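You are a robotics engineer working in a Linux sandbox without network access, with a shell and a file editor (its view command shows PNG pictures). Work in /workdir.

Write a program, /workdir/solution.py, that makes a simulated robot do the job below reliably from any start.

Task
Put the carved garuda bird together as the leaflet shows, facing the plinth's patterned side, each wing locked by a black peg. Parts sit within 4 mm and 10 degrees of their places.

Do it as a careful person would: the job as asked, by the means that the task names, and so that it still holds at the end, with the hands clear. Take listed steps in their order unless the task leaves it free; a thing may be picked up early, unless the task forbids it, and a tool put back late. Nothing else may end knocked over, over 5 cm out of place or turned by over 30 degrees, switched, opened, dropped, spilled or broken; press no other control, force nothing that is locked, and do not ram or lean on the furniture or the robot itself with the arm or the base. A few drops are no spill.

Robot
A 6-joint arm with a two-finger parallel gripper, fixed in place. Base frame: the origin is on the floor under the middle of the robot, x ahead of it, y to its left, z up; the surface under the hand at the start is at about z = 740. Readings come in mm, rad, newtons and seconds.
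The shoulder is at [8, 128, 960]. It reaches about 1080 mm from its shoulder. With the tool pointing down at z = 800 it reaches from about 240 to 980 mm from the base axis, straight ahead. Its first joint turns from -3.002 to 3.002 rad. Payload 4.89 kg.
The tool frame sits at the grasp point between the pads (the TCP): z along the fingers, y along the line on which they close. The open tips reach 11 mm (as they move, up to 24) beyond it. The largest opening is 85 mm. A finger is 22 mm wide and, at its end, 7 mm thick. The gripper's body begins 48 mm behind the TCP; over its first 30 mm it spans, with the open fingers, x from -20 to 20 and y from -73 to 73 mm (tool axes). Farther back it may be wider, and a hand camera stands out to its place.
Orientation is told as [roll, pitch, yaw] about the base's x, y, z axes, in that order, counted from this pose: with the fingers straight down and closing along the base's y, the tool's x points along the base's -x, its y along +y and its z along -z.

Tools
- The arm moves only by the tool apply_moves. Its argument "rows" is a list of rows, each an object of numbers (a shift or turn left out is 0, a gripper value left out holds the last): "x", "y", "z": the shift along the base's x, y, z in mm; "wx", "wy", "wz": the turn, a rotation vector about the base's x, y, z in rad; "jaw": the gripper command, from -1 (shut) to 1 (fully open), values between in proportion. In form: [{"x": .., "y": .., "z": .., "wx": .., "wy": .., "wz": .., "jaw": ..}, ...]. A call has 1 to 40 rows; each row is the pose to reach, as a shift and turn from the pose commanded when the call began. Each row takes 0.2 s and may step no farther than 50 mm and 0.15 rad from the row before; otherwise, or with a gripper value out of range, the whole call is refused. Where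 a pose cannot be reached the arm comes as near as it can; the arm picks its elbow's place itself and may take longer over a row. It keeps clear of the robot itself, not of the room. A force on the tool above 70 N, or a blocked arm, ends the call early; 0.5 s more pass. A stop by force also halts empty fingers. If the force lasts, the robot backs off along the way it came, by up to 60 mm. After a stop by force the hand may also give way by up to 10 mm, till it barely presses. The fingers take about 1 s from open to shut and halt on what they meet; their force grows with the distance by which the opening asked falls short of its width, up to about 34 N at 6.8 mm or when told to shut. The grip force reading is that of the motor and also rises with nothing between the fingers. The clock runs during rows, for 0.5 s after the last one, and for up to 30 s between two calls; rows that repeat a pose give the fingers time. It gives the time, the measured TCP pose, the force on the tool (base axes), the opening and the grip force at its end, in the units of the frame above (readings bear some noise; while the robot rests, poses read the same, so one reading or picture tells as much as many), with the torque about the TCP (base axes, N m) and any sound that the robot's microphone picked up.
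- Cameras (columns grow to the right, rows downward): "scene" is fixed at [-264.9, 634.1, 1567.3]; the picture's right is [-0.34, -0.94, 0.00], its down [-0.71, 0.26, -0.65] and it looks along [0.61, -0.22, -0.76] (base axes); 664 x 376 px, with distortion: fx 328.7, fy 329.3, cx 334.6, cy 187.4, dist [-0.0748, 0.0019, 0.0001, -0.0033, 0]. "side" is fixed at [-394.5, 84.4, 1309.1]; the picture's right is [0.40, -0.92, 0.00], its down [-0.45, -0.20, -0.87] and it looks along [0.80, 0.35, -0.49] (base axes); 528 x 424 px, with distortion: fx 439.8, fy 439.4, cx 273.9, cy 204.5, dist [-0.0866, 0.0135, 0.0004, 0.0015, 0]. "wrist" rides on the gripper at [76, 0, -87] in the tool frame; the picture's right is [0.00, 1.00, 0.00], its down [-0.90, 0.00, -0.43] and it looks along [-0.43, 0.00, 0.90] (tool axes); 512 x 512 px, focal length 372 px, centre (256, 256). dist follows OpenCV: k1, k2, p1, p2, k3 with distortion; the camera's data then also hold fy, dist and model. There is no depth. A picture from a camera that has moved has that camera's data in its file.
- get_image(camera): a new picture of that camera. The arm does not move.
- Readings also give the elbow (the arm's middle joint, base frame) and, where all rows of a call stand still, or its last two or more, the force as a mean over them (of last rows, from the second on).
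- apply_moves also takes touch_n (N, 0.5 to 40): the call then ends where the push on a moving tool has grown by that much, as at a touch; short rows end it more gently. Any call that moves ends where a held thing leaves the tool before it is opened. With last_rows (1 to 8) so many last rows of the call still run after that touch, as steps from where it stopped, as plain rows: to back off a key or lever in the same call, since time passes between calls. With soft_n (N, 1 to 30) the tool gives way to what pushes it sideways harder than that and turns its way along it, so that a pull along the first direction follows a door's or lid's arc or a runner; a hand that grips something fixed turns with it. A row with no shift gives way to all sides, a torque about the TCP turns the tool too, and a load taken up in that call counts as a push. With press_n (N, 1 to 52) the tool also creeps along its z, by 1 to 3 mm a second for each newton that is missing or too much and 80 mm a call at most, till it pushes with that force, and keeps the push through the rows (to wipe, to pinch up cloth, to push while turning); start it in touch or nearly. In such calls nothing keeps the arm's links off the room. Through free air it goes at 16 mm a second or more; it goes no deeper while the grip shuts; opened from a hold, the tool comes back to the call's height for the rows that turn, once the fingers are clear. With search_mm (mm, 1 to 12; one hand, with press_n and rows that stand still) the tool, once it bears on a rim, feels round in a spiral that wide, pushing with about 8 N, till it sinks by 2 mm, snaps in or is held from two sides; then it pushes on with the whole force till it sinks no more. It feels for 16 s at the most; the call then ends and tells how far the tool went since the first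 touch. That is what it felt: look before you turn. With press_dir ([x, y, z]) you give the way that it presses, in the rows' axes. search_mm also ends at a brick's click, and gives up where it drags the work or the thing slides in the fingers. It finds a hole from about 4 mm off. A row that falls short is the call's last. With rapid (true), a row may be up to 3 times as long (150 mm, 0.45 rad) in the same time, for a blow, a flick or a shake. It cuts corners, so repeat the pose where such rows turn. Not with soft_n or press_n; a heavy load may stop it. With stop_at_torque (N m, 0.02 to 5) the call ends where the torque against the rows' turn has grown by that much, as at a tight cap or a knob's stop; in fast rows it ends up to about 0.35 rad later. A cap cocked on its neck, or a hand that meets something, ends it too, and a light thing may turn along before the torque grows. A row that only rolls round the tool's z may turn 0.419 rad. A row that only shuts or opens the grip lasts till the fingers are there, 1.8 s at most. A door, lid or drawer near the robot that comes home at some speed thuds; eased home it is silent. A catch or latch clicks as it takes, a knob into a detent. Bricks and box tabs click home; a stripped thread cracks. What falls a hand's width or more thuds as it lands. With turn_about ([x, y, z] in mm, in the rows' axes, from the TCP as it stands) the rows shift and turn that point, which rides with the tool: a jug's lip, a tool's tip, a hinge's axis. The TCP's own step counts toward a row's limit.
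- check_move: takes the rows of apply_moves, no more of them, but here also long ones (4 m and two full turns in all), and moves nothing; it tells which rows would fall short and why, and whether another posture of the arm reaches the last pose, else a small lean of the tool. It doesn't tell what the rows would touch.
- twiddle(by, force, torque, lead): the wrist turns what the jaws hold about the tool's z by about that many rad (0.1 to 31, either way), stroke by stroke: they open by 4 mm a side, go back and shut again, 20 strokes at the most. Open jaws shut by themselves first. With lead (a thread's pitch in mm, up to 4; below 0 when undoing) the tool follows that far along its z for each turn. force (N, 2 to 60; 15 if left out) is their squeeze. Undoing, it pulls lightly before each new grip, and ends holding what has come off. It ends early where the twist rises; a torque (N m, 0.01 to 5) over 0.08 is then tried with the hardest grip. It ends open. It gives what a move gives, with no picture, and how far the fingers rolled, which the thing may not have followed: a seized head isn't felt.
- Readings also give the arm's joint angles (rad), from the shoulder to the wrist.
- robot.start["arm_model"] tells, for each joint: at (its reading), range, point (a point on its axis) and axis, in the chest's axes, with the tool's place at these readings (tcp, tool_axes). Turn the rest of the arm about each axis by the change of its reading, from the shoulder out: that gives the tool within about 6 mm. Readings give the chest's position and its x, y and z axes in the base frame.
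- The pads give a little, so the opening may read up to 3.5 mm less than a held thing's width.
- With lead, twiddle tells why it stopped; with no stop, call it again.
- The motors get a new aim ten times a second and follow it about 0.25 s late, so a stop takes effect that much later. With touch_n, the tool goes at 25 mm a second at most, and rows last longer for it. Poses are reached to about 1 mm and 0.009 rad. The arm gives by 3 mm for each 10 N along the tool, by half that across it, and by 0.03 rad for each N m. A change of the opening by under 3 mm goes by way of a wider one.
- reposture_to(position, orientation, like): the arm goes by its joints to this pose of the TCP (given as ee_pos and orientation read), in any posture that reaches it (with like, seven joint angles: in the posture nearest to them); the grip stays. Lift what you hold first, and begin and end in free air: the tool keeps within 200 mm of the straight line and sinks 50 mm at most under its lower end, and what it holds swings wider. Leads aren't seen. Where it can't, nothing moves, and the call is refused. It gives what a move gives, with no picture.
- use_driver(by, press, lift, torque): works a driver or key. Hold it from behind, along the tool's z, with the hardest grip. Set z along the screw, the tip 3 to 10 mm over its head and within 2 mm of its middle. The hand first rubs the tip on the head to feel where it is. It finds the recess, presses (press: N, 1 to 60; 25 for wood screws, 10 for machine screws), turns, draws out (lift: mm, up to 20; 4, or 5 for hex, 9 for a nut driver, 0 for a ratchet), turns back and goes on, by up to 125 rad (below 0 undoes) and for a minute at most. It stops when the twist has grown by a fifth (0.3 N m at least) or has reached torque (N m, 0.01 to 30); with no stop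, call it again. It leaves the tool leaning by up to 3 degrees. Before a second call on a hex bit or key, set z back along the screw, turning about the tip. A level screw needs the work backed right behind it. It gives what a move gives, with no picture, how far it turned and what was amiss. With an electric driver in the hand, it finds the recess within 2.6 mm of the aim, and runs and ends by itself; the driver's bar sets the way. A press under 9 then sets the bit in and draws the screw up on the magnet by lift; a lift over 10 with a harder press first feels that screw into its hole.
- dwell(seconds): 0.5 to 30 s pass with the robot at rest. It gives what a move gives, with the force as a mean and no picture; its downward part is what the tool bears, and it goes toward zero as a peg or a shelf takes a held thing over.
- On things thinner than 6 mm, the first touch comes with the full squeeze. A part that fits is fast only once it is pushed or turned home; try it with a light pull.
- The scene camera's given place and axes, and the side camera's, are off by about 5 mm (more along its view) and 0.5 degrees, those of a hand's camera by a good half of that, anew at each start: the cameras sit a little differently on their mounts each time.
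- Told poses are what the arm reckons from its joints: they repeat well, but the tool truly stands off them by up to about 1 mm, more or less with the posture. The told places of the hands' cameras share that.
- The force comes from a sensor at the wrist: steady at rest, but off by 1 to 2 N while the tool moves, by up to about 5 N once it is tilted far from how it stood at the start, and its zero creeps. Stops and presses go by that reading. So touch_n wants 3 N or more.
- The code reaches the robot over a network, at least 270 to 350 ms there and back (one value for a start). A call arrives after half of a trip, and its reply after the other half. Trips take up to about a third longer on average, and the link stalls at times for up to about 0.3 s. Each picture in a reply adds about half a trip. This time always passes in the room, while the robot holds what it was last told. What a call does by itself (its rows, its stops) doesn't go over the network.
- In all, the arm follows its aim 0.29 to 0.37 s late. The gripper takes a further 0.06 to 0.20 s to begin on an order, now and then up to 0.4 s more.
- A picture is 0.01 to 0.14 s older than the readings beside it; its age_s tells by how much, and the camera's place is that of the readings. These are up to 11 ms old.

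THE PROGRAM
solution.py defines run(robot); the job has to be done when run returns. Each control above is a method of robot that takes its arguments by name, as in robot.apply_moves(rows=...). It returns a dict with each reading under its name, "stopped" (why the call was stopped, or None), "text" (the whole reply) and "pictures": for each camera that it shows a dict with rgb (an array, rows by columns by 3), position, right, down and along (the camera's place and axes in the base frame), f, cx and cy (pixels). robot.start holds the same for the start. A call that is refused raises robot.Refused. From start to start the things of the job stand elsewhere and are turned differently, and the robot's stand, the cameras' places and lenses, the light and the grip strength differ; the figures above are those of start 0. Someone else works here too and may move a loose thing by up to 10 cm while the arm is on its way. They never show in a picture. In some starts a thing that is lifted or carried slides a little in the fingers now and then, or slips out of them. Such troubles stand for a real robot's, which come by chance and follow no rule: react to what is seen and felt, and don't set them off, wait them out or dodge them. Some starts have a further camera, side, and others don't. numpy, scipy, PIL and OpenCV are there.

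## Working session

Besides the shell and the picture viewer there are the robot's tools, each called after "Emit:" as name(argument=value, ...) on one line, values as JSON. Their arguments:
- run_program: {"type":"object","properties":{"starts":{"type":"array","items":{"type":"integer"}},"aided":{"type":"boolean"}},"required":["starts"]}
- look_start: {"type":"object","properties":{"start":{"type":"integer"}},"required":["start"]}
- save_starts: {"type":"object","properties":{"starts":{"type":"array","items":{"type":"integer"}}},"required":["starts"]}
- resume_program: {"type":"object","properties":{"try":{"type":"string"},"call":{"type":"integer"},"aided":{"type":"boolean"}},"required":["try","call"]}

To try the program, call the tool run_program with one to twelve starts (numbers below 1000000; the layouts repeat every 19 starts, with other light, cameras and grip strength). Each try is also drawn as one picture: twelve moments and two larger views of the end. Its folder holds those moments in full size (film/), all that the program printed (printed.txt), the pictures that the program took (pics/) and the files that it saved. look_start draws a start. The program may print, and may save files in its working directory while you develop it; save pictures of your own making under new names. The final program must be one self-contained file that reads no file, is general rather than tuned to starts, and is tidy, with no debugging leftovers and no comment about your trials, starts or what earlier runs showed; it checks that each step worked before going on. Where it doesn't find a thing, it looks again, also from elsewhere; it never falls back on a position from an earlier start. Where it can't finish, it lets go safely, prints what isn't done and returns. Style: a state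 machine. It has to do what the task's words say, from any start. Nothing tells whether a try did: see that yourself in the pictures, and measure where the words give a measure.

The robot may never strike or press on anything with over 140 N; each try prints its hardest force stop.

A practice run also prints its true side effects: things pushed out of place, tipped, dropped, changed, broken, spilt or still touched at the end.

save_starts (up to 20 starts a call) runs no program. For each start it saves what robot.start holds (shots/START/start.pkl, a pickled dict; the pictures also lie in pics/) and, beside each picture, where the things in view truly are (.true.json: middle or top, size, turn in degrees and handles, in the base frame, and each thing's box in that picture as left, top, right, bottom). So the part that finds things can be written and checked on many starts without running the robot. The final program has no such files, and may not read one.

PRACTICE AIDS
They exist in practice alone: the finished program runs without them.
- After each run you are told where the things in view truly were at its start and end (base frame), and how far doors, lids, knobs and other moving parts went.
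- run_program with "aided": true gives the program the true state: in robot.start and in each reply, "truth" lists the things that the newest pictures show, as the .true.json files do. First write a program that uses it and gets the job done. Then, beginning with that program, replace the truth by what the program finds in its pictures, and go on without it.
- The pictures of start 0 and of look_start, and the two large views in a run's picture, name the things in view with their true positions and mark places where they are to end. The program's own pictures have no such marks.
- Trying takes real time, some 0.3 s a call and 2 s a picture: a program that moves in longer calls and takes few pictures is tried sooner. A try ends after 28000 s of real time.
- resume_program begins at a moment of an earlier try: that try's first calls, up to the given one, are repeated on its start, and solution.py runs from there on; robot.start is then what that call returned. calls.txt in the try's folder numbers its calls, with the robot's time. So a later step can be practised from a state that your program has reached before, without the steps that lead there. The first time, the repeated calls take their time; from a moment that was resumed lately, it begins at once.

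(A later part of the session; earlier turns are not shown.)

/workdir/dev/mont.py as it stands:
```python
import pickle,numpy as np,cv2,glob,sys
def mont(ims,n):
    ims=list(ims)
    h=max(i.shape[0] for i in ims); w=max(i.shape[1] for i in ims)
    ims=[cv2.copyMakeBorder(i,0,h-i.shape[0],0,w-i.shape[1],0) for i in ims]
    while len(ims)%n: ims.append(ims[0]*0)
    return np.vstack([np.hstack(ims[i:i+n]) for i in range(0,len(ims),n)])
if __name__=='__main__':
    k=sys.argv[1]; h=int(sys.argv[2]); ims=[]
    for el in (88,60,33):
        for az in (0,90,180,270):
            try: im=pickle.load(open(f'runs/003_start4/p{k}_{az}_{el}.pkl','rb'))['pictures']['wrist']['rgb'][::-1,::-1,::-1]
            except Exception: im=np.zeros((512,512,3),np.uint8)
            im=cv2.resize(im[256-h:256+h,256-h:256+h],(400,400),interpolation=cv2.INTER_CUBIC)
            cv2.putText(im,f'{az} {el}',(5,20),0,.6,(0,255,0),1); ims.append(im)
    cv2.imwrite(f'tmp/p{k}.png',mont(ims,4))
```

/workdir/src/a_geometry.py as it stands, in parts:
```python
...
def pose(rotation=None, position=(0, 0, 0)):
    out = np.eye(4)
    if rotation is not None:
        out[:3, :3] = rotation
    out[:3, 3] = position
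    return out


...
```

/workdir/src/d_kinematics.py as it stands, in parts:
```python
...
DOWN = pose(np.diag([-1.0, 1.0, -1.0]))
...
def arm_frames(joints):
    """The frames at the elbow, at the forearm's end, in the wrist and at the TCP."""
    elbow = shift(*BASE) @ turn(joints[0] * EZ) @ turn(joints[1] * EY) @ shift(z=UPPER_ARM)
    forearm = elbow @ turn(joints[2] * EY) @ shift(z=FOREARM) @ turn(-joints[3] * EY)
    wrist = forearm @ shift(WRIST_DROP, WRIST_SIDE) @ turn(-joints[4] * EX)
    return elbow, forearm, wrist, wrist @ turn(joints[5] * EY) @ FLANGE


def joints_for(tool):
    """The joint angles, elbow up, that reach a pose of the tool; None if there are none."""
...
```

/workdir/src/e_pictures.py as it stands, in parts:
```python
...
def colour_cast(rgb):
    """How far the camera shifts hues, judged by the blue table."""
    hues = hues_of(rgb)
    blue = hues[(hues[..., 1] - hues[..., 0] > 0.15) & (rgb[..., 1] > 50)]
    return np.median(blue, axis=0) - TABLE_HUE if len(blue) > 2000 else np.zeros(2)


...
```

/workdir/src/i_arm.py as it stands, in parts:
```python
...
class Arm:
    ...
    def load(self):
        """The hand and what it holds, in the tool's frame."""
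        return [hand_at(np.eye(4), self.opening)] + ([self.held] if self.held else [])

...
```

```bash
cd /workdir && cat src/h_grasps.py src/i_arm.py src/j_scene.py; cat dev/load.py dev/tools.py
```

```text
# ----------------------------------------------------------------------------
# Grasps that suit both where a part lies and where it is to go.
# ----------------------------------------------------------------------------

# Where a part can be pinched: the middle, the line of closing (None for any line across
# a round part), the width, and how much worse than the best pinch that is.
PINCHES = {
    'leg': [((0, 0, 57), None, 22, 0)],
    'body': [((0, 0, 32), EX, 56, 0), ((0, -25, 28), EZ, 56, 2), ((0, 25, 28), EZ, 56, 2),
             ((14, 0, 28), EZ, 56, 2), ((-14, 0, 28), EZ, 56, 2)],
    'wing': [((48, 0, 14), EY, 7, 0), ((65, 0, 30), EY, 7, 1), ((85, 0, 35), EY, 7, 2),
             ((33, 0, 7), (-0.34, 0, 0.94), 48, 4)],
    'peg': [((0, 0, 37.5), None, 12, 0)],
    'tail': [((0, 0, 62), EY, 7, 0), ((0, 0, 80), EY, 7, 1), ((0, 0, 74), EX, 75, 4)],
    'neck': [((0, 0, 37), None, 20, 0), ((0, 0, 18), None, 25, 3)],
    'head': [((0, 0, 16), EX, 34, 0), ((0, -10, 14), EY, 60, 3), ((0, 0, 16), EZ, 32, 3)],
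    'crest': [((0, 0, 28), EY, 7, 0), ((0, 0, 28), EX, 42, 4)]}

# Where on the pad the pinch lies: across it, back from its tip, and how much worse that is.
PAD_SPOTS = [(0, 14, 0), (0, 9, 0.2), (0, 6, 0.5), (0, 4, 1), (0, 2.4, 3),
             (5, 4, 1.2), (-5, 4, 1.2), (7.7, 3.3, 1.5), (-7.7, 3.3, 1.5),
             (9.3, 1.7, 5), (-9.3, 1.7, 5)]
APPROACH = 45.0
STAND_OFF = 25.0
LOOSE_DEPTH = {'peg': 12.0}


class Grasp:
    """The tool's pose in a part's frame, with the openings for taking and for leaving it."""

    def __init__(self, frame, point, width, cost):
        self.frame, self.point, self.width, self.cost = frame, point, width, cost
        self.taking = self.leaving = WIDE_OPEN


def lean_cost(tool):
    return (np.arccos(np.clip(-tool[2, 2], -1, 1)) / (45 * DEG)) ** 2


def closing_lines(part, axis):
    if axis is not None:
        return [side * unit(axis) for side in SIDES]
    if tilt_of(part.pose) < 20 * DEG:
        return [heading(angle * DEG) for angle in range(0, 360, 30)]
    level = unit(np.cross(part.pose[2, :3], EZ))
    return [side * apply(turn(angle * DEG * EZ), level) for side in SIDES for angle in (0, -20, 20)]


def grasps_of(part):
    """The grasps that keep the hand above the table, the best first."""
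    grasps = []
    for point, axis, width, cost in PINCHES[part.kind]:
        hand = hand_shape(width).vertices
        for closing in closing_lines(part, axis):
            across = unit(np.cross(closing, -EZ if abs(closing[2]) < 0.9 else EY))
            pinch = pose(np.c_[across, closing, np.cross(across, closing)], point)
            for angle, (x, back, extra) in itertools.product(range(0, 360, 15), PAD_SPOTS):
                frame = pinch @ turn(angle * DEG * EY) @ shift(-x, 0, back - finger_tip(width))
                tool = part.pose @ frame
                if (hand @ tool[2, :3]).min() + tool[2, 3] > part.vertices[:, 2].min() + 0.7:
                    price = cost + extra + lean_cost(tool) + 3 * abs(tool[2, 1])
                    grasps.append(Grasp(frame, np.array(point, float), width, price))
    return sorted(grasps, key=lambda grasp: grasp.cost)


def room_to_open(part, grasp, space, extras):
    """The first opening with which the hand can come and go, and its clearance; or None."""
    tool = part.pose @ grasp.frame
    clearance = space.clearance(hand_at(tool, grasp.width), 6.0)
    backed = [tool @ shift(z=-distance) for distance in (0, 12, 27, APPROACH)]
    if clearance < 0.6 or not (space.reaches(tool) and space.reaches(backed[-1])):
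        return None
    for extra in extras:
        opening = min(WIDE_OPEN, grasp.width + extra)
        hands = [hand_at(frame, opening) for frame in backed]
        least = min(space.clearance(hand, clearance) for hand in hands)
        if least > min(clearance - 0.1, extra / 5) and all(hand.distance(part.cloud, 2) > 1 for hand in hands):
            return opening, least
    return None


def takes(part, grasp, space):
    """The clearance with which a grasp can take a part where it lies, or None."""
    closed = hand_at(part.pose @ grasp.frame, grasp.width + 2)
    room = closed.distance(part.cloud, 1) > 0 and room_to_open(part, grasp, space, (24, 14, 8))
    if not room:
        return None
    grasp.taking = room[0]
    return room[1]


def hidden(point, eye, things):
    ray = point + unit(eye - point) * np.arange(9, 90, 2.0)[:, None]
    return any(thing.distance(ray, 1) < 0 for thing in things)


class Plan:
    """A grasp and the pose at which to let go of the part: at a place, or on the table."""

    def __init__(self, grasp, goal, place=None, short=0.0):
        self.grasp, self.goal, self.place, self.short = grasp, goal, place, short


def leaves(part, grasp, place, goal, space):
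    """A plan to fit a part at a place with a grasp, and its clearance; or None."""
    for short in np.arange(0, LOOSE_DEPTH.get(part.kind, 0) + 1, 3):
        frame = place.drawn_out(goal, short)
        if hand_at(frame @ grasp.frame, grasp.width).vertices[:, 2].min() < TABLE_Z + 5:
            continue
        room = room_to_open(part.at(frame), grasp, space, (16, 10, 6))
        way_in = [place.drawn_out(goal, out) @ grasp.frame
                  for out in np.linspace(short, place.depth + STAND_OFF, 5)]
        if room and space.passes(way_in, [hand_at(np.eye(4), grasp.width)], 1.0):
            plan = Plan(copy.copy(grasp), goal, place, short)
            plan.grasp.leaving = room[0]
            return plan, room[1]
    return None


def fitting_plans(part, goals, space):
    """Plans that take a part straight to one of some places, the best first."""
    options = []
    for grasp in grasps_of(part):
        eye = apply(grasp.frame, CAMERA_MOUNT[:3, 3])
        for place, goal in goals.items():
            blind = hidden(place.tip, eye, [part.at(np.eye(4))])
            for same in goal:
                options.append((grasp.cost + lean_cost(same @ grasp.frame) + 2 * blind,
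                                grasp, place, same))
    plans, taken = [], functools.cache(lambda grasp: takes(part, grasp, space))
    for cost, grasp, place, goal in sorted(options, key=lambda option: option[0]):
        if len(plans) >= 60 or (len(plans) >= 6 and cost > min(price for price, _ in plans)):
            break
        found = taken(grasp) and leaves(part, grasp, place, goal, space)
        if found:
            roll = max(abs(joints_for(frame @ grasp.frame)[5])
                       for frame in (part.pose, place.drawn_out(goal, found[0].short)))
            plans.append((cost + 2 / taken(grasp) + 3 / found[1] + found[0].short / 10
                          + 6 / found[0].grasp.leaving + (roll / 2.6) ** 8, found[0]))
    return [plan for _, plan in sorted(plans, key=lambda entry: entry[0])]


# ----------------------------------------------------------------------------
# Driving the arm.
# ----------------------------------------------------------------------------

class Mishap(Exception):
    """A step went otherwise than planned."""


class Dropped(Mishap):
    """The held part has left the fingers."""


class Arm:
    """Moves the tool through poses in the base frame, and takes pictures."""

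    def __init__(self, robot):
        self.robot, self.reading = robot, robot.start
        self.mount, self.bias = CAMERA_MOUNT, np.zeros(6)
        self.held = None
        self.aim = self.tool
        self.cast = colour_cast(self.picture()['rgb'])

    @property
    def tool(self):
        """The measured pose, made to agree with the camera's."""
        axes = pose(Rotation.from_euler('xyz', self.reading['orientation']).as_matrix())
        return shift(*self.reading['ee_pos'] + self.bias[:3]) @ turn(self.bias[3:]) @ axes @ DOWN

    @property
    def opening(self):
        return float(np.clip(self.reading['width'], 0, WIDE_OPEN))

    @property
    def load(self):
        """The hand and what it holds, in the tool's frame."""
        return [hand_at(np.eye(4), self.opening)] + ([self.held] if self.held else [])

    def picture(self):
        return self.robot.get_image(camera='wrist')['pictures']['wrist']

    def look(self, touching=False):
        view = View(self.picture(), self.opening, self.mount, self.cast)
        self.bias += 0.2 * np.r_[(view.tool - self.tool)[:3, 3], turn_between(self.tool, view.tool)]
        if not touching:
            self.aim = blend(self.aim, view.tool, 0.6)
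        return view

    def rows(self, poses, opening=None):
        jaw = {} if opening is None else {'jaw': float(2 * opening / WIDE_OPEN - 1)}
        shifts = [np.r_[(frame - self.aim)[:3, 3], turn_between(self.aim, frame)] for frame in poses]
        return [dict(zip(('x', 'y', 'z', 'wx', 'wy', 'wz'), row.tolist()), **jaw) for row in shifts]

    def can_follow(self, poses):
        picks = np.unique(np.linspace(0, len(poses) - 1, 40).round().astype(int))
        try:
            reply = self.robot.check_move(rows=self.rows([poses[k] for k in picks]))
        except self.robot.Refused:
            return False
        return 'would fall short' not in reply

    def follow(self, poses, opening=None, touch=None):
        """Go through the poses; False if a touch of so many newtons ended that early."""
        limits = {} if touch is None else {'touch_n': touch}
        for first in range(0, len(poses), 40):
            batch = poses[first:first + 40]
            self.reading = self.robot.apply_moves(rows=self.rows(batch, opening), **limits)
            stopped = self.reading['stopped']
            astray = (length((self.tool - batch[-1])[:3, 3]) > 3
                      or length(turn_between(self.tool, batch[-1])) > 0.03)
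            self.aim = self.tool if stopped or astray else batch[-1]
            if self.held and ('left the tool' in (stopped or '') or self.opening < 2):
                raise Dropped(f'the {self.held.kind} slipped out of the fingers')
            if touch and (stopped or astray):
                return False
            if stopped or astray:
                raise Mishap(stopped or 'the arm fell short of its aim')
        return True

    def eased(self, poses):
        """The poses with a short last step, which lets the arm end just on its aim."""
        before = ([self.aim] + poses)[-2]
        distance = length((poses[-1] - before)[:3, 3])
        share = 1 - 3 / distance if distance > 6 else 0.5
        return poses[:-1] + [blend(before, poses[-1], share), poses[-1]]

    def go(self, end, step=12.0):
        self.follow(self.eased(line(self.aim, end, step)))

    def feel(self, end, step, force):
        """Go straight toward a pose; False if something was in the way."""
        return self.follow(line(self.aim, end, step), touch=force)

    def travel(self, end, space, opening=None):
        """Go to a pose by a clear way; False if there is none."""
        load = self.load + ([] if opening is None else [hand_at(np.eye(4), opening)])
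        for way in itertools.islice(space.ways(self.aim, end, load, 30 if self.held else 45), 0, 24, 3):
            if self.can_follow(way):
                return self.follow(self.eased(way), opening)
        return False

    def grip(self, opening):
        self.follow([self.aim], opening)


# ----------------------------------------------------------------------------
# What is known of the table and the things on it.
# ----------------------------------------------------------------------------

class TableMap:
    """Which cells of the table's plane have been seen, and which of them are table."""

    CELL = 10.0

    def __init__(self):
        steps = np.arange(-1200, 1201, self.CELL)
        self.cells = np.stack(np.meshgrid(BASE[0] + steps, BASE[1] + steps, [TABLE_Z]), -1)[:, :, 0]
        self.radius = np.linalg.norm((self.cells - BASE)[..., :2], axis=-1)
        self.seen, self.blue = np.zeros((2, *self.radius.shape))

    def add(self, view):
        index, seen = Canvas(view, []).shows(view.local(self.cells))
        seen &= np.linalg.norm(self.cells - view.eye, axis=-1) < 700
        self.seen += seen
        self.blue += seen * (view.suits(index, BLUE) > 0.7)

    def top(self):
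        """The mask of the table's top, as far as it is known."""
        blue = ndimage.binary_opening((self.blue > 0.3 * self.seen) & (self.radius > 170), iterations=2)
        labels, count = ndimage.label(ndimage.binary_dilation(blue, iterations=3))
        if not count:
            raise Mishap('the table is not in view')
        blue &= labels == np.bincount(labels[blue]).argmax()
        corners = cv2.convexHull(cv2.findNonZero(blue.astype(np.uint8)))
        return cv2.fillConvexPoly(np.zeros(blue.shape, np.uint8), corners, 1) > 0

    def table(self):
        cells = self.cells[self.top()]
        return Thing('table', np.eye(4), Shape([Solid(np.vstack([cells, cells - 20 * EZ]), BLUE)]))

    def wanted_spots(self, here):
        """Spots from above which much more of the table would be seen, the best first."""
        top = self.top()
        beyond = ndimage.binary_dilation(top, iterations=15) & (self.seen == 0)
        wanted = (top * ramp(self.seen, 2.4, 0) + beyond) * (self.radius < 1050)
        merit = ndimage.uniform_filter(wanted, 48)[::6, ::6].ravel()
        spots = self.cells[::6, ::6].reshape(-1, 3)
        order = np.argsort(-merit / (1500 + np.linalg.norm(spots - here, axis=1)))
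        return spots[order[merit[order] > 0.08]]


class Scene:
    """The table, the loose things on it, and the bird as far as it is built."""

    def __init__(self, table):
        self.table = table
        self.loose = []
        self.bird = {}

    def things(self, *but):
        return [thing for thing in (*self.bird.values(), *self.loose) if thing not in but]

    def space(self, *but):
        return Space(self.table, self.things(*but))

    def backdrops(self, views, *but, also=()):
        return [Canvas(view, [self.table, *self.things(*but), *also]) for view in views]

    def places(self, around=None, reach=150.0, spacing=6.0):
        """A grid of points on the table, all of it or around a point."""
        top = self.table.shape.solids[0]
        axes = [np.arange(top.low[k], top.high[k], spacing) for k in (0, 1)]
        points = np.stack(np.meshgrid(*axes, [TABLE_Z - 10]), -1).reshape(-1, 3)
        if around is not None:
            points = points[np.linalg.norm((points - around)[:, :2], axis=1) < reach]
        return points[top.distance(points) < 0, :2]

    def missing(self, kinds):
        known = collections.Counter(thing.kind for thing in self.things())
        return list((collections.Counter(kinds) - known).elements())

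    def discover(self, kinds, views, around=None, reach=150.0):
        """Search the views for those of some things that are not yet known."""
        backdrops, places = self.backdrops(views), self.places(around, reach)
        for kind in self.missing(kinds):
            thing = search(kind, backdrops, places)
            if thing:
                backdrops = [backdrop.plus(thing) for backdrop in backdrops]
                if kind == 'plinth':
                    self.bird[kind] = thing
                else:
                    self.loose.append(thing)

    def move(self, name, thing):
        """Note a new pose of a part of the bird; what sits on that part goes along."""
        motion = thing.pose @ inverse(self.bird[name].pose)
        self.bird[name] = thing
        for child, part in self.bird.items():
            if child in PLACES and PLACES[child].parent == name:
                self.move(child, part.at(motion @ part.pose))

    def ideal(self, name):
        """Where a part sits if every joint is true."""
        if name == 'plinth':
            return self.bird[name].pose
        return self.ideal(PLACES[name].parent) @ PLACES[name].seat

    def goal(self, place):
        """Where a part is to go: into its parent as that stands, as true as the play allows."""
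        seat = self.bird[place.parent].pose @ place.seat
        error = turn_between(seat, self.ideal(place.name))
        error *= min(0.7, 1.5 * DEG / (length(error) + 1e-9))
        return turn(error, apply(place.drawn_out(seat, place.depth), place.tip)) @ seat

    def misfit(self, place, thing):
        return place.misfit(thing.pose, self.bird[place.parent].pose @ place.seat)

    def is_in(self, place, thing):
        gap, beside, angle = self.misfit(place, thing)
        return -4 < gap < place.depth - 2 and beside < 4 and angle < 15 * DEG

    def is_home(self, place):
        if place.name not in self.bird:
            return False
        gap, beside, angle = self.misfit(place, self.bird[place.name])
        return gap < 1.5 and beside < 3 and angle < 8 * DEG
import glob,pickle,sys,json,time,os
sys.path.insert(0,'/workdir/dev')
for f in sorted(glob.glob('/workdir/src/*.py')): exec(compile(open(f).read(),f,'exec'))
from mont import mont
np.set_printoptions(precision=2,suppress=True,linewidth=170)
exec(open('/workdir/dev/tools.py').read())
NAMES={'bird plinth':'plinth','carved bird body':'body','bird leg':'leg','carved wing':'wing','black locking peg':'peg','fan-shaped tail':'tail','bird neck':'neck','beaked bird head':'head','red crest':'crest','leg holder':'leg holder','wing holder':'wing holder','bird leaflet':'leaflet'}
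TC={'plinth':(0,0,14),'body':(0,-1,28),'leg':(0,-5,40.5),'wing':(53.5,0,33),'peg':(0,0,23.5),'tail':(0,0,55),'neck':(0,0,28),'head':(0,-10,16),'crest':(0,0,22.5),'leg holder':(0,0,11),'wing holder':(0,0,13),'leaflet':(0,0,132.5)}
def true_thing(t):
    k=NAMES[t['name']]
    return Thing(k,upright(t['centre'],t['yaw']*DEG)@turn(EX*t['tilt']*DEG)@shift(*-np.array(TC[k],float)))
def show(t): return f"{t.kind} {np.round(apply(t.pose,TC[t.kind]),1)} yaw {yaw_of(t.pose)/DEG:.1f} tilt {tilt_of(t.pose)/DEG:.1f}"
def overlay(view,things,h=256,size=512,c=None,flip=True,hand=False):
    c=np.array([256,256]) if c is None else np.round(c).astype(int); z=size/2/h
    im=cv2.getRectSubPix(view.rgb,(2*h,2*h),(c[0]-.5,c[1]-.5))
    im=np.clip(cv2.resize(im,(size,size),interpolation=cv2.INTER_CUBIC),0,255).astype(np.uint8)[:,:,::-1].copy()
    for t in things:
        o=Outline(t,Canvas(view,[o for o in things if o is not t]),max(1.,4/z))
        for p,same in zip((o.pixels-c+h+.5)*z-.5,o.inside==o.outside): cv2.circle(im,tuple(np.round(p*4).astype(int)),2,(255,0,255) if same else (0,255,0),-1,cv2.LINE_AA,2)
    return im[::-1,::-1].copy() if flip else im
def views4(pat,w=85):
    D=pickle.load(open('/workdir/tmp/delta4.pkl','rb')); V=[]
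    for fn in sorted(glob.glob(pat)):
        d=pickle.load(open(fn,'rb')); v=View(d['pictures']['wrist'],d.get('last',{}).get('width',w),CAMERA_MOUNT@D,np.array([0,.03])); v.name=fn; v.truth=d.get('truth'); V.append(v)
    return V
TAB=Thing('table',np.eye(4),Shape([box(BLUE,(-400,1200),(100,900),(700,740))]))
def grid(c,r,s=5): 
    a=np.arange(-r,r+1,s); return np.stack(np.meshgrid(a,a),-1).reshape(-1,2)+np.array(c[:2],float)
import inspect
def pfit(fn,sets,prior=1.5,reaches=(5,3,3,2,2,2),others=(),verbose=True):
    """sets: [(views,pose)]"""
    sig=inspect.signature(fn).parameters; names=list(sig); p0=np.array([float(sig[n].default) for n in names]); n=len(p0)
    nv=sum(len(s[0]) for s in sets); x=np.zeros(n+6*len(sets)+2*nv)
    spread=np.r_[np.full(n,prior),np.tile([9,9,9,.2,.2,.2],len(sets)),np.full(2*nv,.3)]
    BB=[[Canvas(v,[TAB,*(s[2] if len(s)>2 else others)]) for v in s[0]] for s in sets]
    for reach in reaches:
        S=fn(*(p0+x[:n])); E=np.vstack([p.ends for p in S.pieces]); EC=np.concatenate([[p.colour]*len(p.ends) for p in S.pieces]); dE=[]
        for k in range(n):
            S2=fn(*(p0+x[:n]+.02*np.eye(n)[k]))
            def near(p,q):
                d=q.vertices[np.linalg.norm(p.ends[:,:,None]-q.vertices,axis=3).argmin(2)]-p.ends
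                return d*(np.linalg.norm(d,axis=2,keepdims=True)<.1)/.02
            dE.append(np.vstack([near(p,q) for p,q in zip(S.pieces,S2.pieces)]))
        dE=np.array(dE).reshape(n,len(E),2,3); R,O,W=[],[],[]; j=0; ths=[]
        for i,(s,B) in enumerate(zip(sets,BB)):
            g=Guess(Thing(fn.__name__,s[1],S),frame=shift(*s[1][:3,3])); c=x[n+6*i:][:6]; th=g.moved(c); ths.append(th)
            for b in B:
                o=Outline(th,b,2.); off,sure=o.measure(reach); r=o.rates(apply(g.frame,c[:3])); P=apply(inverse(th.pose),o.points)
                d=E[:,1]-E[:,0]; a=np.clip(((P[:,None]-E[:,0])*d).sum(2)/(d*d).sum(1),0,1); e=(np.linalg.norm(E[:,0]+a[...,None]*d-P[:,None],axis=2)+(EC!=o.inside[:,None])).argmin(1); a=a[np.arange(len(e)),e][:,None]
                J=np.zeros((len(P),len(x))); J[:,:n]=np.einsum('knd,nd->nk',dE[:,e,0]*(1-a)+dE[:,e,1]*a,r[:,:3]@th.pose[:3,:3]); J[:,n+6*i:n+6*i+6]=r; q=n+6*len(sets)+2*j; J[:,q:q+2]=o.normals; j+=1
                R.append(J);O.append(off-o.normals@x[q:q+2]);W.append(sure)
        O=np.concatenate(O);W=np.concatenate(W); x+=robust_step(np.vstack(R),O,W*4,reach/3,x,spread)
    if verbose: print(fn.__name__,'res',np.median(abs(O[W>.5])).round(2),','.join(f'{k}={v:.2f}' for k,v in zip(names,p0+x[:n])),[show(t) for t in ths if t.kind in TC])
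    return ths
```

```bash
cd /workdir && ls . dev runs runs/007_start4 runs/007_start4/pics | head -120; wc -l solution.py; tail -c 6000 solution.py; cat dev/mont.py; cat dev/t8.py
```

```text
.:
dev
old
pics
runs
shots
solution.py
src
start0
tmp

dev:
base0.py
base1.py
cal0.py
cal1.py
exp6.py
exp7.py
load.py
load0.py
mont.py
pfit.py
pshapes.py
t1.py
t2.py
t3.py
t4.py
t5.py
t6.py
t7.py
t8.py
tools.py
vis0.py

runs:
002_start4
003_start4
004_start4
005_start4
006_start1
006_start14
006_start2
006_start23
006_start36
006_start4
006_start5
006_start7
007_start4

runs/007_start4:
calls.txt
film
film.png
l0a.pkl
l0b.pkl
l0c.pkl
l0d.pkl
l1a.pkl
l1b.pkl
l1c.pkl
l1d.pkl
legs.pkl
log.txt
pics
printed.txt
solution.py

runs/007_start4/pics:
000_scene.json
000_scene.png
000_side.json
000_side.png
000_wrist.json
000_wrist.png
005_wrist.json
005_wrist.png
009_wrist.json
009_wrist.png
014_wrist.json
014_wrist.png
064_wrist.json
064_wrist.png
072_wrist.json
072_wrist.png
075_wrist.json
075_wrist.png
081_wrist.json
081_wrist.png
086_wrist.json
086_wrist.png
093_wrist.json
093_wrist.png
194 solution.py
.9, -1.6, 0.25, -1.1, 0.35, -3.02])
JOINT_HIGH = np.array([2.9, 1.9, 2.8, 4.7, 2.8, 3.02])
FLANGE = pose([[-1, 0, 0], [0, 0, 1], [0, 1, 0]], (0, TOOL_LENGTH, 0))
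DOWN = pose(np.diag([-1.0, 1.0, -1.0]))
CAMERA_MOUNT = shift(76.25, 0, -86.85) @ turn(-0.445 * EY) @ turn(90 * DEG * EZ)


def arm_frames(joints):
    """The frames at the elbow, at the forearm's end, in the wrist and at the TCP."""
    elbow = shift(*BASE) @ turn(joints[0] * EZ) @ turn(joints[1] * EY) @ shift(z=UPPER_ARM)
    forearm = elbow @ turn(joints[2] * EY) @ shift(z=FOREARM) @ turn(-joints[3] * EY)
    wrist = forearm @ shift(WRIST_DROP, WRIST_SIDE) @ turn(-joints[4] * EX)
    return elbow, forearm, wrist, wrist @ turn(joints[5] * EY) @ FLANGE


def joints_for(tool):
    """The joint angles, elbow up, that reach a pose of the tool; None if there are none."""
    wrist = tool[:3, 3] - TOOL_LENGTH * tool[:3, 2] - BASE
    radius = length(wrist[:2])
    if radius < WRIST_SIDE + 50:
        return None
    pan = np.arctan2(wrist[1], wrist[0]) - np.arcsin(WRIST_SIDE / radius)
    back = turn(-pan * EZ)
    wrist, axis = apply(back, wrist), apply(back, tool[:3, 2])
    bend, pitch = np.arccos(np.clip(axis[1], -1, 1)), np.arctan2(-axis[0], -axis[2])
    x, z = wrist[0] - WRIST_DROP * np.cos(pitch), wrist[2] + WRIST_DROP * np.sin(pitch)
    cosine = (x * x + z * z - UPPER_ARM ** 2 - FOREARM ** 2) / (2 * UPPER_ARM * FOREARM)
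    if abs(cosine) > 1:
        return None
    elbow = np.arccos(cosine)
    lift = np.arctan2(x, z) - np.arctan2(FOREARM * np.sin(elbow), UPPER_ARM + FOREARM * cosine)
    rest = turn(bend * EX) @ turn(-pitch * EY) @ back @ tool @ inverse(FLANGE)
    joints = np.array([pan, lift, elbow, lift + elbow - pitch, bend,
                       np.arctan2(rest[0, 2], rest[0, 0])])
    return joints if ((joints > JOINT_LOW) & (joints < JOINT_HIGH)).all() else None
import pickle,time
np.set_printoptions(precision=2,suppress=True,linewidth=170)
class Arm:
    def __init__(s,robot):
        s.r=robot; s.last=robot.start; s.off=np.array([-.45,.45,0]); s.roff=turn([.0008,-.0014,-.0007]); s.aim=s.tool()
    def tool(s):
        o=s.last; return shift(*(o['ee_pos']+s.off))@s.roff@pose(Rotation.from_euler('xyz',o['orientation']).as_matrix())@DOWN
    def send(s,poses,w=None,**kw):
        for k in range(0,len(poses),40):
            rows=[dict(zip(('x','y','z','wx','wy','wz'),map(float,np.r_[T[:3,3]-s.aim[:3,3],turn_between(s.aim,T)]))) for T in poses[k:k+40]]
            if w is not None:
                for r in rows: r['jaw']=float(np.clip(w/42.5-1,-1,1))
            s.last=s.r.apply_moves(rows=rows,**kw); s.aim=poses[k:k+40][-1]
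            if s.last['stopped'] or 'press_n' in kw:
                print('STOP',s.last['stopped'],[ (k,v) for k,v in s.last.items() if k not in s.r.start and 'joints allow' not in k]); s.aim=s.tool(); break
        return s.last
    def line(s,T,step=45,ease=True,**kw):
        d=length(T[:3,3]-s.aim[:3,3]); n=max(1,int(np.ceil(max(d/step,length(turn_between(s.aim,T))/.14))))
        f=[i/n for i in range(1,n+1)]
        if ease and d/n>6: f=f[:-1]+[1-3/d,1]
        return s.send([blend(s.aim,T,x) for x in f],**kw)
    def travel(s,T,z=960,**kw):
        A=s.aim.copy();A[2,3]=max(z,A[2,3]);B=T.copy();B[2,3]=max(z,B[2,3]+4)
        s.line(A)
        qa,qb=joints_for(A),joints_for(B); n=int(np.abs(qb-qa)@[18,15,10,3,7,7.5])+1
        s.send([arm_frames(qa+(qb-qa)*i/n)[3] for i in range(1,n+1)],**kw)
        s.line(T)
    def grip(s,w): s.send([s.aim],w=w); s.pr('grip')
    def pr(s,t=''):
        o=s.last; print(t,o['clock'],s.tool()[:3,3],s.tool()[:3,3]-s.aim[:3,3],o['force'],o['wrist_torque'],o['width'],o['grip_force'],[ (k,v) for k,v in s.last.items() if k not in s.r.start and 'joints allow' not in k])
    def snap(s,name,cam='wrist',sync=True):
        o=s.r.get_image(camera=cam)
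        pickle.dump(dict(o,aim=s.aim,last={k:v for k,v in s.last.items() if k!='pictures'}),open(f'{name}.pkl','wb'))
        p=o['pictures'][cam]
        if sync and cam=='wrist':
            T=pose(Rotation.from_matrix(np.c_[p['right'],p['down'],p['along']]).as_matrix(),p['position'])@inverse(CAMERA_MOUNT)
            s.aim=blend(s.aim,T,.4)
        return o
    def look(s,target,dist,az,el):
        al=np.array([np.cos(az)*np.cos(el),np.sin(az)*np.cos(el),-np.sin(el)])
        right=np.array([-np.sin(az),np.cos(az),0])
        return pose(np.c_[right,np.cross(al,right),al],np.asarray(target)-al*dist)@inverse(CAMERA_MOUNT)
import sys
def run(robot):
    sys.stdout=open('log.txt','w',buffering=1)
    a=Arm(robot)
    PL=upright((370,517,740),-9*DEG)
    def best(*Gs): return min([0,np.pi],key=lambda r:max(9 if joints_for(G@turn(EZ*r)) is None else abs(joints_for(G@turn(EZ*r))[5]) for G in Gs))
    def tr(n): print('   truth',[(t['centre'],t['yaw'],t['tilt']) for t in a.last['truth'] if n in t['name']])
    for k,(c,y,sx) in enumerate((((32,372,740),-16,1),((-17,601,740),170,-1))):
        O=upright(c,y*DEG)@shift(0,5,0); g=shift(z=68)@DOWN; D=PL@shift(15*sx,5,28)
        g=g@turn(EZ*best(O@g,D@g))
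        a.travel(shift(z=50)@O@g,940,w=45); a.snap(f'l{k}a'); a.line(O@g,20); a.grip(0); a.snap(f'l{k}b')
        a.travel(shift(z=10)@D@g,960); a.snap(f'l{k}c'); tr('leg')
        if k==0:
            for dx,dy in ((0,0),(1,0),(-1,0),(0,1),(0,-1),(.5,.5),(-.5,.5),(.5,-.5),(-.5,-.5)):
                a.line(shift(3,3,6)@D@g); a.line(shift(dx,dy,3)@D@g)
                a.line(shift(dx,dy,-7)@D@g,1,touch_n=4); a.pr(f'try {dx} {dy}'); print('   depth',(D@g)[2,3]-a.tool()[2,3]); tr('leg')
                T=a.aim.copy(); T[2,3]=(D@g)[2,3]+4; a.line(T,3)
        a.line(shift(4,4,6)@D@g); a.line(shift(1.5,-1,2)@D@g)
        o=a.send([a.aim]*3,press_n=12,search_mm=4); print(o['text']); a.pr('search'); print('   depth',(D@g)[2,3]-a.tool()[2,3]); tr('leg'); tr('plinth'); a.snap(f'l{k}d')
        a.grip(40); a.line(shift(z=60)@a.aim,20); tr('leg')
    a.travel(a.look(PL[:3,3]+[0,0,60],180,90*DEG,40*DEG)); a.snap('legs'); tr('leg')
import pickle,numpy as np,cv2,glob,sys
def mont(ims,n):
    ims=list(ims)
    h=max(i.shape[0] for i in ims); w=max(i.shape[1] for i in ims)
    ims=[cv2.copyMakeBorder(i,0,h-i.shape[0],0,w-i.shape[1],0) for i in ims]
    while len(ims)%n: ims.append(ims[0]*0)
    return np.vstack([np.hstack(ims[i:i+n]) for i in range(0,len(ims),n)])
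if __name__=='__main__':
    k=sys.argv[1]; h=int(sys.argv[2]); ims=[]
    for el in (88,60,33):
        for az in (0,90,180,270):
            try: im=pickle.load(open(f'runs/003_start4/p{k}_{az}_{el}.pkl','rb'))['pictures']['wrist']['rgb'][::-1,::-1,::-1]
            except Exception: im=np.zeros((512,512,3),np.uint8)
            im=cv2.resize(im[256-h:256+h,256-h:256+h],(400,400),interpolation=cv2.INTER_CUBIC)
            cv2.putText(im,f'{az} {el}',(5,20),0,.6,(0,255,0),1); ims.append(im)
    cv2.imwrite(f'tmp/p{k}.png',mont(ims,4))
exec(open('/workdir/dev/load.py').read())
C=[]
def proj(p,P):
    K=np.array([[p['f'],0,p['cx']],[0,p.get('fy',p['f']),p['cy']],[0,0,1]]); L=(np.atleast_2d(P)-p['position'])@np.c_[p['right'],p['down'],p['along']]
    return cv2.projectPoints(L,np.zeros(3),np.zeros(3),K,np.array(p.get('dist',[0]*5),float))[0][:,0],L[:,2]
for s in range(19):
    d=pickle.load(open(f'shots/{s}/start.pkl','rb')); T=pose(Rotation.from_euler('xyz',d['orientation']).as_matrix(),d['ee_pos'])@DOWN
    w=d['pictures']['wrist']; M=inverse(T@CAMERA_MOUNT)@pose(np.c_[w['right'],w['down'],w['along']],w['position'])
    if s<6: print(M[:3,3],turn_between(np.eye(4),M)*1000)
    for k in ('scene','side'):
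        p=d['pictures'][k]; uv,z=proj(p,apply(T,[(20,0,-130)]))
        if (uv[0]>50).all() and uv[0,0]<p['rgb'].shape[1]-50: C.append((z[0]/p['f'],s,k,uv[0],p,T))
out=[]
for r,s,k,uv,p,T in sorted(C,key=lambda c:c[0])[:8]:
    h=int(210/r); im=cv2.resize(cv2.getRectSubPix(p['rgb'],(2*h,2*h),tuple(uv)),(400,400),interpolation=cv2.INTER_CUBIC); im=(255*(im/255)**.6).astype(np.uint8)[:,:,::-1].copy()
    for q in proj(p,apply(T,[(76,0,-87),(0,0,0),(0,0,-242)]))[0]: cv2.circle(im,tuple(((q-uv+h)*200/h).astype(int)),2,(0,0,255),-1)
    out.append(im)
cv2.imwrite('tmp/r.png',mont(out,4))
```

View /workdir/start0/pics/000_scene.png

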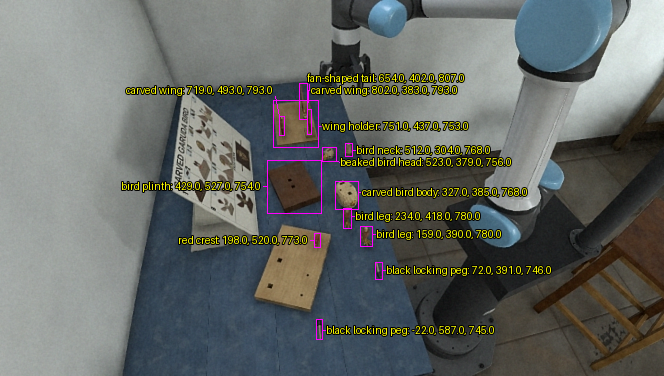

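View /workdir/start0/pics/000_wrist.png

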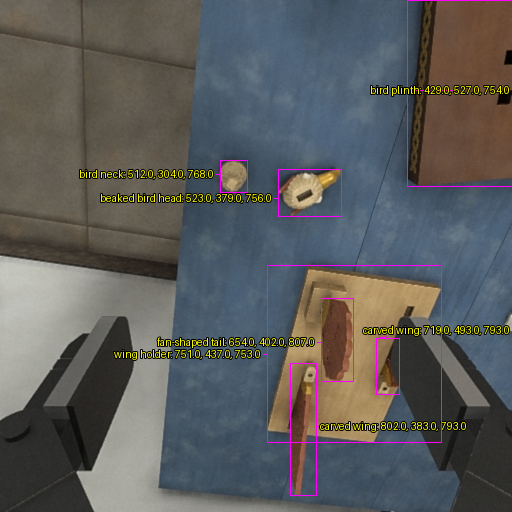

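```bash
cd /workdir && python3 -c "
import pickle
d=pickle.load(open('runs/007_start4/l0d.pkl','rb'))
print({k:(v if k not in('pictures','truth','last','aim') else '..') for k,v in d.items()})
print({k:(v if k!='rgb' else v.shape) for k,v in d['pictures']['wrist'].items()})
print({k:(v if k not in('truth',) else '..') for k,v in d['last'].items()})
for t in d['truth']: print(t)
print(len(d['last']['truth']))
"; head -20 runs/007_start4/calls.txt; ls shots/0 shots/0/pics; cat shots/16/pics/000_scene.true.json | head -c 3000
```

```text
{'stopped': None, 'text': 'taken', 'taken': '', 'truth': '..', 'pictures': '..', 'aim': '..', 'last': '..'}
{'position': array([311.3, 530. , 904.7]), 'right': array([1.438e-01, 9.896e-01, 1.000e-04]), 'down': array([ 0.896 , -0.1302,  0.4246]), 'along': array([ 0.4202, -0.0609, -0.9053]), 'f': 372.2, 'cx': 256.0, 'cy': 256.0, 'age_s': 0.028, 'rgb': (512, 512, 3)}
{'stopped': None, 'text': "clock: 105.3\nee_pos: [386.8, 518.9, 817.3]\norientation: [-0.002, 0.007, -0.145]\nforce: [-2.6, -2.9, 8.9]\nmean force: [-0.4, -0.27, 7.31]\nwrist_torque: [0.03, 0.24, -0.07]\nwidth: 21.6\ngrip_force: 32.2\njoint angles: [0.785, 0.525, 0.0, 1.798, 2.318, 1.566, 0.93]\nelbow: [206.0, 156.0, 1327.9]\njoints allow a turn about the tool's z of: [2.094, -4.014]\nthe tool went since the first touch: [-0.1, 0.4, -1.9]\nchest position: [-0.2, -0.2, 960.0]\nchest axes: [[1.0, 0.0, 0.0002], [0.0, 1.0, 0.0002], [-0.0002, -0.0002, 1.0]]", 'clock': 105.3, 'ee_pos': [386.8, 518.9, 817.3], 'orientation': [-0.002, 0.007, -0.145], 'force': [-2.6, -2.9, 8.9], 'mean force': [-0.4, -0.27, 7.31], 'wrist_torque': [0.03, 0.24, -0.07], 'width': 21.6, 'grip_force': 32.2, 'joint angles': [0.785, 0.525, 0.0, 1.798, 2.318, 1.566, 0.93], 'elbow': [206.0, 156.0, 1327.9], "joints allow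 a turn about the tool's z of": [2.094, -4.014], 'the tool went since the first touch': [-0.1, 0.4, -1.9], 'chest position': [-0.2, -0.2, 960.0], 'chest axes': [[1.0, 0.0, 0.0002], [0.0, 1.0, 0.0002], [-0.0002, -0.0002, 1.0]], 'truth': '..'}
{'name': 'bird plinth', 'centre': [371.0, 515.0, 754.0], 'size': [170.0, 120.0, 28.0], 'yaw': -5.0, 'tilt': 0, 'foot_top_z': [740.0, 768.0]}
{'name': 'carved bird body', 'centre': [287.0, 373.0, 768.0], 'size': [56.0, 92.0, 56.0], 'yaw': 66.0, 'tilt': 0, 'foot_top_z': [740.0, 796.0]}
{'name': 'bird leg', 'centre': [-17.0, 601.0, 780.0], 'size': [22.0, 40.0, 81.0], 'yaw': 170.0, 'tilt': 0, 'foot_top_z': [740.0, 821.0]}
{'name': 'carved wing', 'centre': [637.0, 501.0, 793.0], 'size': [127.0, 12.0, 98.0], 'yaw': -179.0, 'tilt': 0, 'foot_top_z': [744.0, 842.0]}
{'name': 'black locking peg', 'centre': [-85.0, 650.0, 746.0], 'size': [12.0, 12.0, 47.0], 'yaw': -109.0, 'tilt': 90, 'foot_top_z': [740.0, 752.0]}
{'name': 'bird leg', 'centre': [386.0, 513.0, 792.0], 'size': [22.0, 40.0, 81.0], 'yaw': 0.0, 'tilt': 0, 'foot_top_z': [751.0, 832.0]}
{'name': 'carved wing', 'centre': [738.0, 408.0, 793.0], 'size': [127.0, 12.0, 98.0], 'yaw': 1.0, 'tilt': 0, 'foot_top_z': [744.0, 842.0]}
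{'name': 'black locking peg', 'centre': [-18.0, 439.0, 746.0], 'size': [12.0, 12.0, 47.0], 'yaw': -76.0, 'tilt': 90, 'foot_top_z': [740.0, 752.0]}
{'name': 'fan-shaped tail', 'centre': [589.0, 400.0, 807.0], 'size': [76.0, 7.0, 110.0], 'yaw': 1.0, 'tilt': 0, 'foot_top_z': [752.0, 862.0]}
{'name': 'bird neck', 'centre': [178.0, 359.0, 768.0], 'size': [25.0, 25.0, 56.0], 'yaw': -53.0, 'tilt': 0, 'foot_top_z': [740.0, 796.0]}
{'name': 'beaked bird head', 'centre': [396.0, 324.0, 756.0], 'size': [34.0, 60.0, 32.0], 'yaw': 63.0, 'tilt': 0, 'foot_top_z': [740.0, 772.0]}
{'name': 'red crest', 'centre': [185.0, 453.0, 773.0], 'size': [42.0, 7.0, 45.0], 'yaw': -27.0, 'tilt': 0, 'foot_top_z': [751.0, 796.0]}
{'name': 'bird leaflet', 'centre': [365.0, 714.0, 873.0], 'size': [420.0, 193.0, 265.0], 'yaw': -22.0, 'tilt': 0, 'foot_top_z': [740.0, 1005.0]}
{'name': 'leg holder', 'centre': [137.0, 525.0, 751.0], 'size': [220.0, 145.0, 22.0], 'yaw': -27.0, 'tilt': 0, 'foot_top_z': [740.0, 762.0]}
{'name': 'wing holder', 'centre': [678.0, 452.0, 753.0], 'size': [250.0, 150.0, 26.0], 'yaw': 1.0, 'tilt': 0, 'foot_top_z': [740.0, 766.0]}
15
1 1.1 s apply_moves
2 5.1 s apply_moves
3 6.7 s apply_moves
4 7.0 s get_image
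5 8.9 s apply_moves
6 10.7 s apply_moves
7 11.0 s get_image
8 13.1 s apply_moves
9 19.9 s apply_moves
10 21.8 s apply_moves
11 22.1 s get_image
12 23.4 s apply_moves
13 24.6 s apply_moves
14 27.6 s apply_moves
15 29.4 s apply_moves
16 30.5 s apply_moves
17 31.8 s apply_moves
18 34.1 s apply_moves
19 35.5 s apply_moves
20 36.8 s apply_moves
shots/0:
pics
start.pkl

shots/0/pics:
000_scene.json
000_scene.png
000_scene.true.json
000_side.json
000_side.png
000_side.true.json
000_wrist.json
000_wrist.png
000_wrist.true.json
{"time_s": 0.0, "things": [{"name": "bird plinth", "centre": [441.0, 517.0, 754.0], "size": [170.0, 120.0, 28.0], "yaw": -9.0, "tilt": 0, "foot_top_z": [740.0, 768.0], "box": [307, 161, 365, 215]}, {"name": "carved bird body", "centre": [272.0, 367.0, 768.0], "size": [56.0, 92.0, 56.0], "yaw": -23.0, "tilt": 0, "foot_top_z": [740.0, 796.0], "box": [370, 218, 406, 250]}, {"name": "bird leg", "centre": [94.0, 403.0, 780.0], "size": [22.0, 40.0, 81.0], "yaw": -105.0, "tilt": 0, "foot_top_z": [740.0, 821.0], "box": [359, 280, 373, 307]}, {"name": "carved wing", "centre": [644.0, 491.0, 793.0], "size": [127.0, 12.0, 98.0], "yaw": -175.0, "tilt": 0, "foot_top_z": [744.0, 842.0], "box": [354, 132, 357, 154]}, {"name": "black locking peg", "centre": [31.0, 558.0, 759.0], "size": [12.0, 12.0, 47.0], "yaw": -9.0, "tilt": 39, "foot_top_z": [736.0, 782.0], "box": [285, 304, 291, 326]}, {"name": "bird leg", "centre": [230.0, 713.0, 753.0], "size": [22.0, 40.0, 81.0], "yaw": -23.0, "tilt": 86, "foot_top_z": [730.0, 775.0], "box": [236, 226, 264, 243]}, {"name": "carved wing", "centre": [750.0, 404.0, 793.0], "size": [127.0, 12.0, 98.0], "yaw": 5.0, "tilt": 0, "foot_top_z": [744.0, 842.0], "box": [381, 100, 386, 140]}, {"name": "black locking peg", "centre": [25.0, 465.0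, 746.0], "size": [12.0, 12.0, 47.0], "yaw": -13.0, "tilt": 90, "foot_top_z": [740.0, 752.0], "box": [321, 323, 343, 333]}, {"name": "fan-shaped tail", "centre": [601.0, 387.0, 807.0], "size": [76.0, 7.0, 110.0], "yaw": 5.0, "tilt": 0, "foot_top_z": [752.0, 862.0], "box": [384, 127, 390, 157]}, {"name": "bird neck", "centre": [161.0, 753.0, 768.0], "size": [25.0, 25.0, 56.0], "yaw": -25.0, "tilt": 0, "foot_top_z": [740.0, 796.0], "box": [216, 242, 228, 259]}, {"name": "beaked bird head", "centre": [463.0, 316.0, 756.0], "size": [34.0, 60.0, 32.0], "yaw": 61.0, "tilt": 0, "foot_top_z": [740.0, 772.0], "box": [399, 182, 413, 197]}, {"name": "red crest", "centre": [222.0, 545.0, 773.0], "size": [42.0, 7.0, 45.0], "yaw": -9.0, "tilt": 0, "foot_top_z": [751.0, 796.0], "box": [308, 231, 316, 247]}, {"name": "wing holder", "centre": [687.0, 444.0, 753.0], "size": [250.0, 150.0, 26.0], "yaw": 5.0, "tilt": 0, "foot_top_z": [740.0, 766.0], "box": [345, 119, 393, 167]}]}
```

```bash
cd /workdir && cat > dev/t9.py <<'E'
exec(open('/workdir/dev/load.py').read())
ims=[]
for s in range(19):
    d=pickle.load(open(f'shots/{s}/start.pkl','rb'))
    T=pose(Rotation.from_euler('xyz',d['orientation']).as_matrix(),d['ee_pos'])@DOWN
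    tr=json.load(open(f'shots/{s}/pics/000_scene.true.json'))['things']
    q=joints_for(T); j=np.delete(d['joint angles'],2)
    print(s,d['ee_pos'],d['orientation'],(arm_frames(j)[3]-T)[:3,3],[t['foot_top_z'][0] for t in tr if 'plinth' in t['name']],colour_cast(d['pictures']['wrist']['rgb']))
    ims.append(cv2.resize(d['pictures']['wrist']['rgb'][:,:,::-1],(200,200),interpolation=cv2.INTER_AREA))
cv2.imwrite('tmp/r.png',mont(ims,7))
print(d['arm_model'])
E
python3 dev/t9.py
```

```text
0 [507.1, 326.2, 1019.3] [0.0, 0.002, 0.0] [-0.75  0.3  -0.56] [740.0] [-0.03 -0.01]
1 [527.9, 263.4, 1039.7] [0.0, -0.002, 0.0] [-0.22 -0.38 -0.17] [740.0] [ 0.02 -0.07]
2 [440.0, 237.4, 1012.7] [0.0, 0.0, 0.0] [-0.5  -0.05 -0.28] [740.0] [-0.   -0.03]
3 [338.5, 290.8, 1084.0] [0.0, 0.002, 0.0] [-0.01  0.05  0.24] [740.0] [ 0.03 -0.1 ]
4 [24.2, 557.8, 994.5] [0.0, 0.0, 0.0] [-0.13 -0.39 -0.08] [740.0] [0.   0.03]
5 [560.2, 11.9, 1023.3] [0.0, 0.0, 0.0] [ 0.26 -0.44  0.32] [740.0] [ 0.01 -0.07]
6 [313.5, 555.7, 988.7] [0.0, -0.002, 0.0] [-0.38 -0.21 -0.54] [740.0] [ 0.02 -0.05]
7 [537.6, 42.9, 1061.3] [0.0, 0.0, 0.0] [-0.57 -0.11  0.39] [740.0] [-0.02 -0.06]
8 [125.3, 546.2, 1081.2] [0.0, 0.0, 0.0] [-0.08  0.06  0.38] [740.0] [ 0.06 -0.03]
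9 [538.9, 207.2, 988.2] [0.0, 0.0, 0.0] [ 0.35 -0.32  0.47] [740.0] [ 0.01 -0.03]
10 [513.4, -151.7, 1005.2] [0.0, 0.0, 0.0] [ 0.25 -0.26  0.39] [740.0] [ 0.04 -0.09]
11 [442.0, 406.3, 999.3] [0.0, 0.0, 0.0] [-0.31  0.03 -0.76] [740.0] [-0.   -0.03]
12 [245.0, 498.0, 986.6] [0.0, 0.0, 0.0] [-0.01 -0.21 -0.52] [740.0] [-0.03  0.03]
13 [51.1, 546.8, 1058.3] [0.0, -0.001, 0.0] [-0.27 -0.26 -0.05] [740.0] [ 0.   -0.06]
14 [486.5, -88.3, 1069.9] [0.0, 0.0, 0.0] [ 0.17 -0.21 -0.51] [740.0] [-0.05 -0.  ]
15 [553.4, 85.5, 997.1] [0.0, 0.0, 0.0] [-0.21  0.12 -0.45] [740.0] [ 0.02 -0.05]
16 [537.0, 158.9, 999.4] [0.0, 0.0, 0.007] [-0.48  0.03  0.25] [740.0] [ 0.02 -0.08]
17 [54.5, 530.7, 1032.1] [0.0, 0.0, 0.0] [0.03 0.11 0.23] [740.0] [-0.05 -0.02]
18 [266.9, 487.3, 985.6] [0.0, -0.002, 0.0] [ 0.26 -0.06 -0.19] [740.0] [ 0.05 -0.03]
{'at': [0.91316, 0.12165, 0.0, 1.85371, 1.97676, 1.57167, 0.91281], 'range': [[-2.96706, 2.96706], [-1.65806, 1.95477], [0.0, 0.0], [0.03491, 2.86234], [-1.15192, 4.76475], [-2.96706, 2.96706], [-3.05433, 3.05433]], 'point': [[60.0, 0.0, 0.0], [-49.2, 84.4, 0.0], [-49.2, 84.4, 0.0], [86.0, 45.1, 421.9], [306.2, 330.3, 267.5], [205.7, 407.9, 267.5], [267.0, 487.1, 167.6]], 'axis': [[0.0, 0.0, 1.0], [-0.7914, 0.6112, 0.0], [0.0, 0.0, 0.0], [-0.7914, 0.6112, 0.0], [0.7914, -0.6112, 0.0], [-0.6112, -0.7914, -0.0013], [0.0014, 0.0006, -1.0]], 'slides': [False, False, False, False, False, False, False], 'tcp': [267.2, 487.2, 25.6], 'tool_axes': [[-1.0, -0.0003, -0.0014], [-0.0003, 1.0, 0.0006], [0.0014, 0.0006, -1.0]]}
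```

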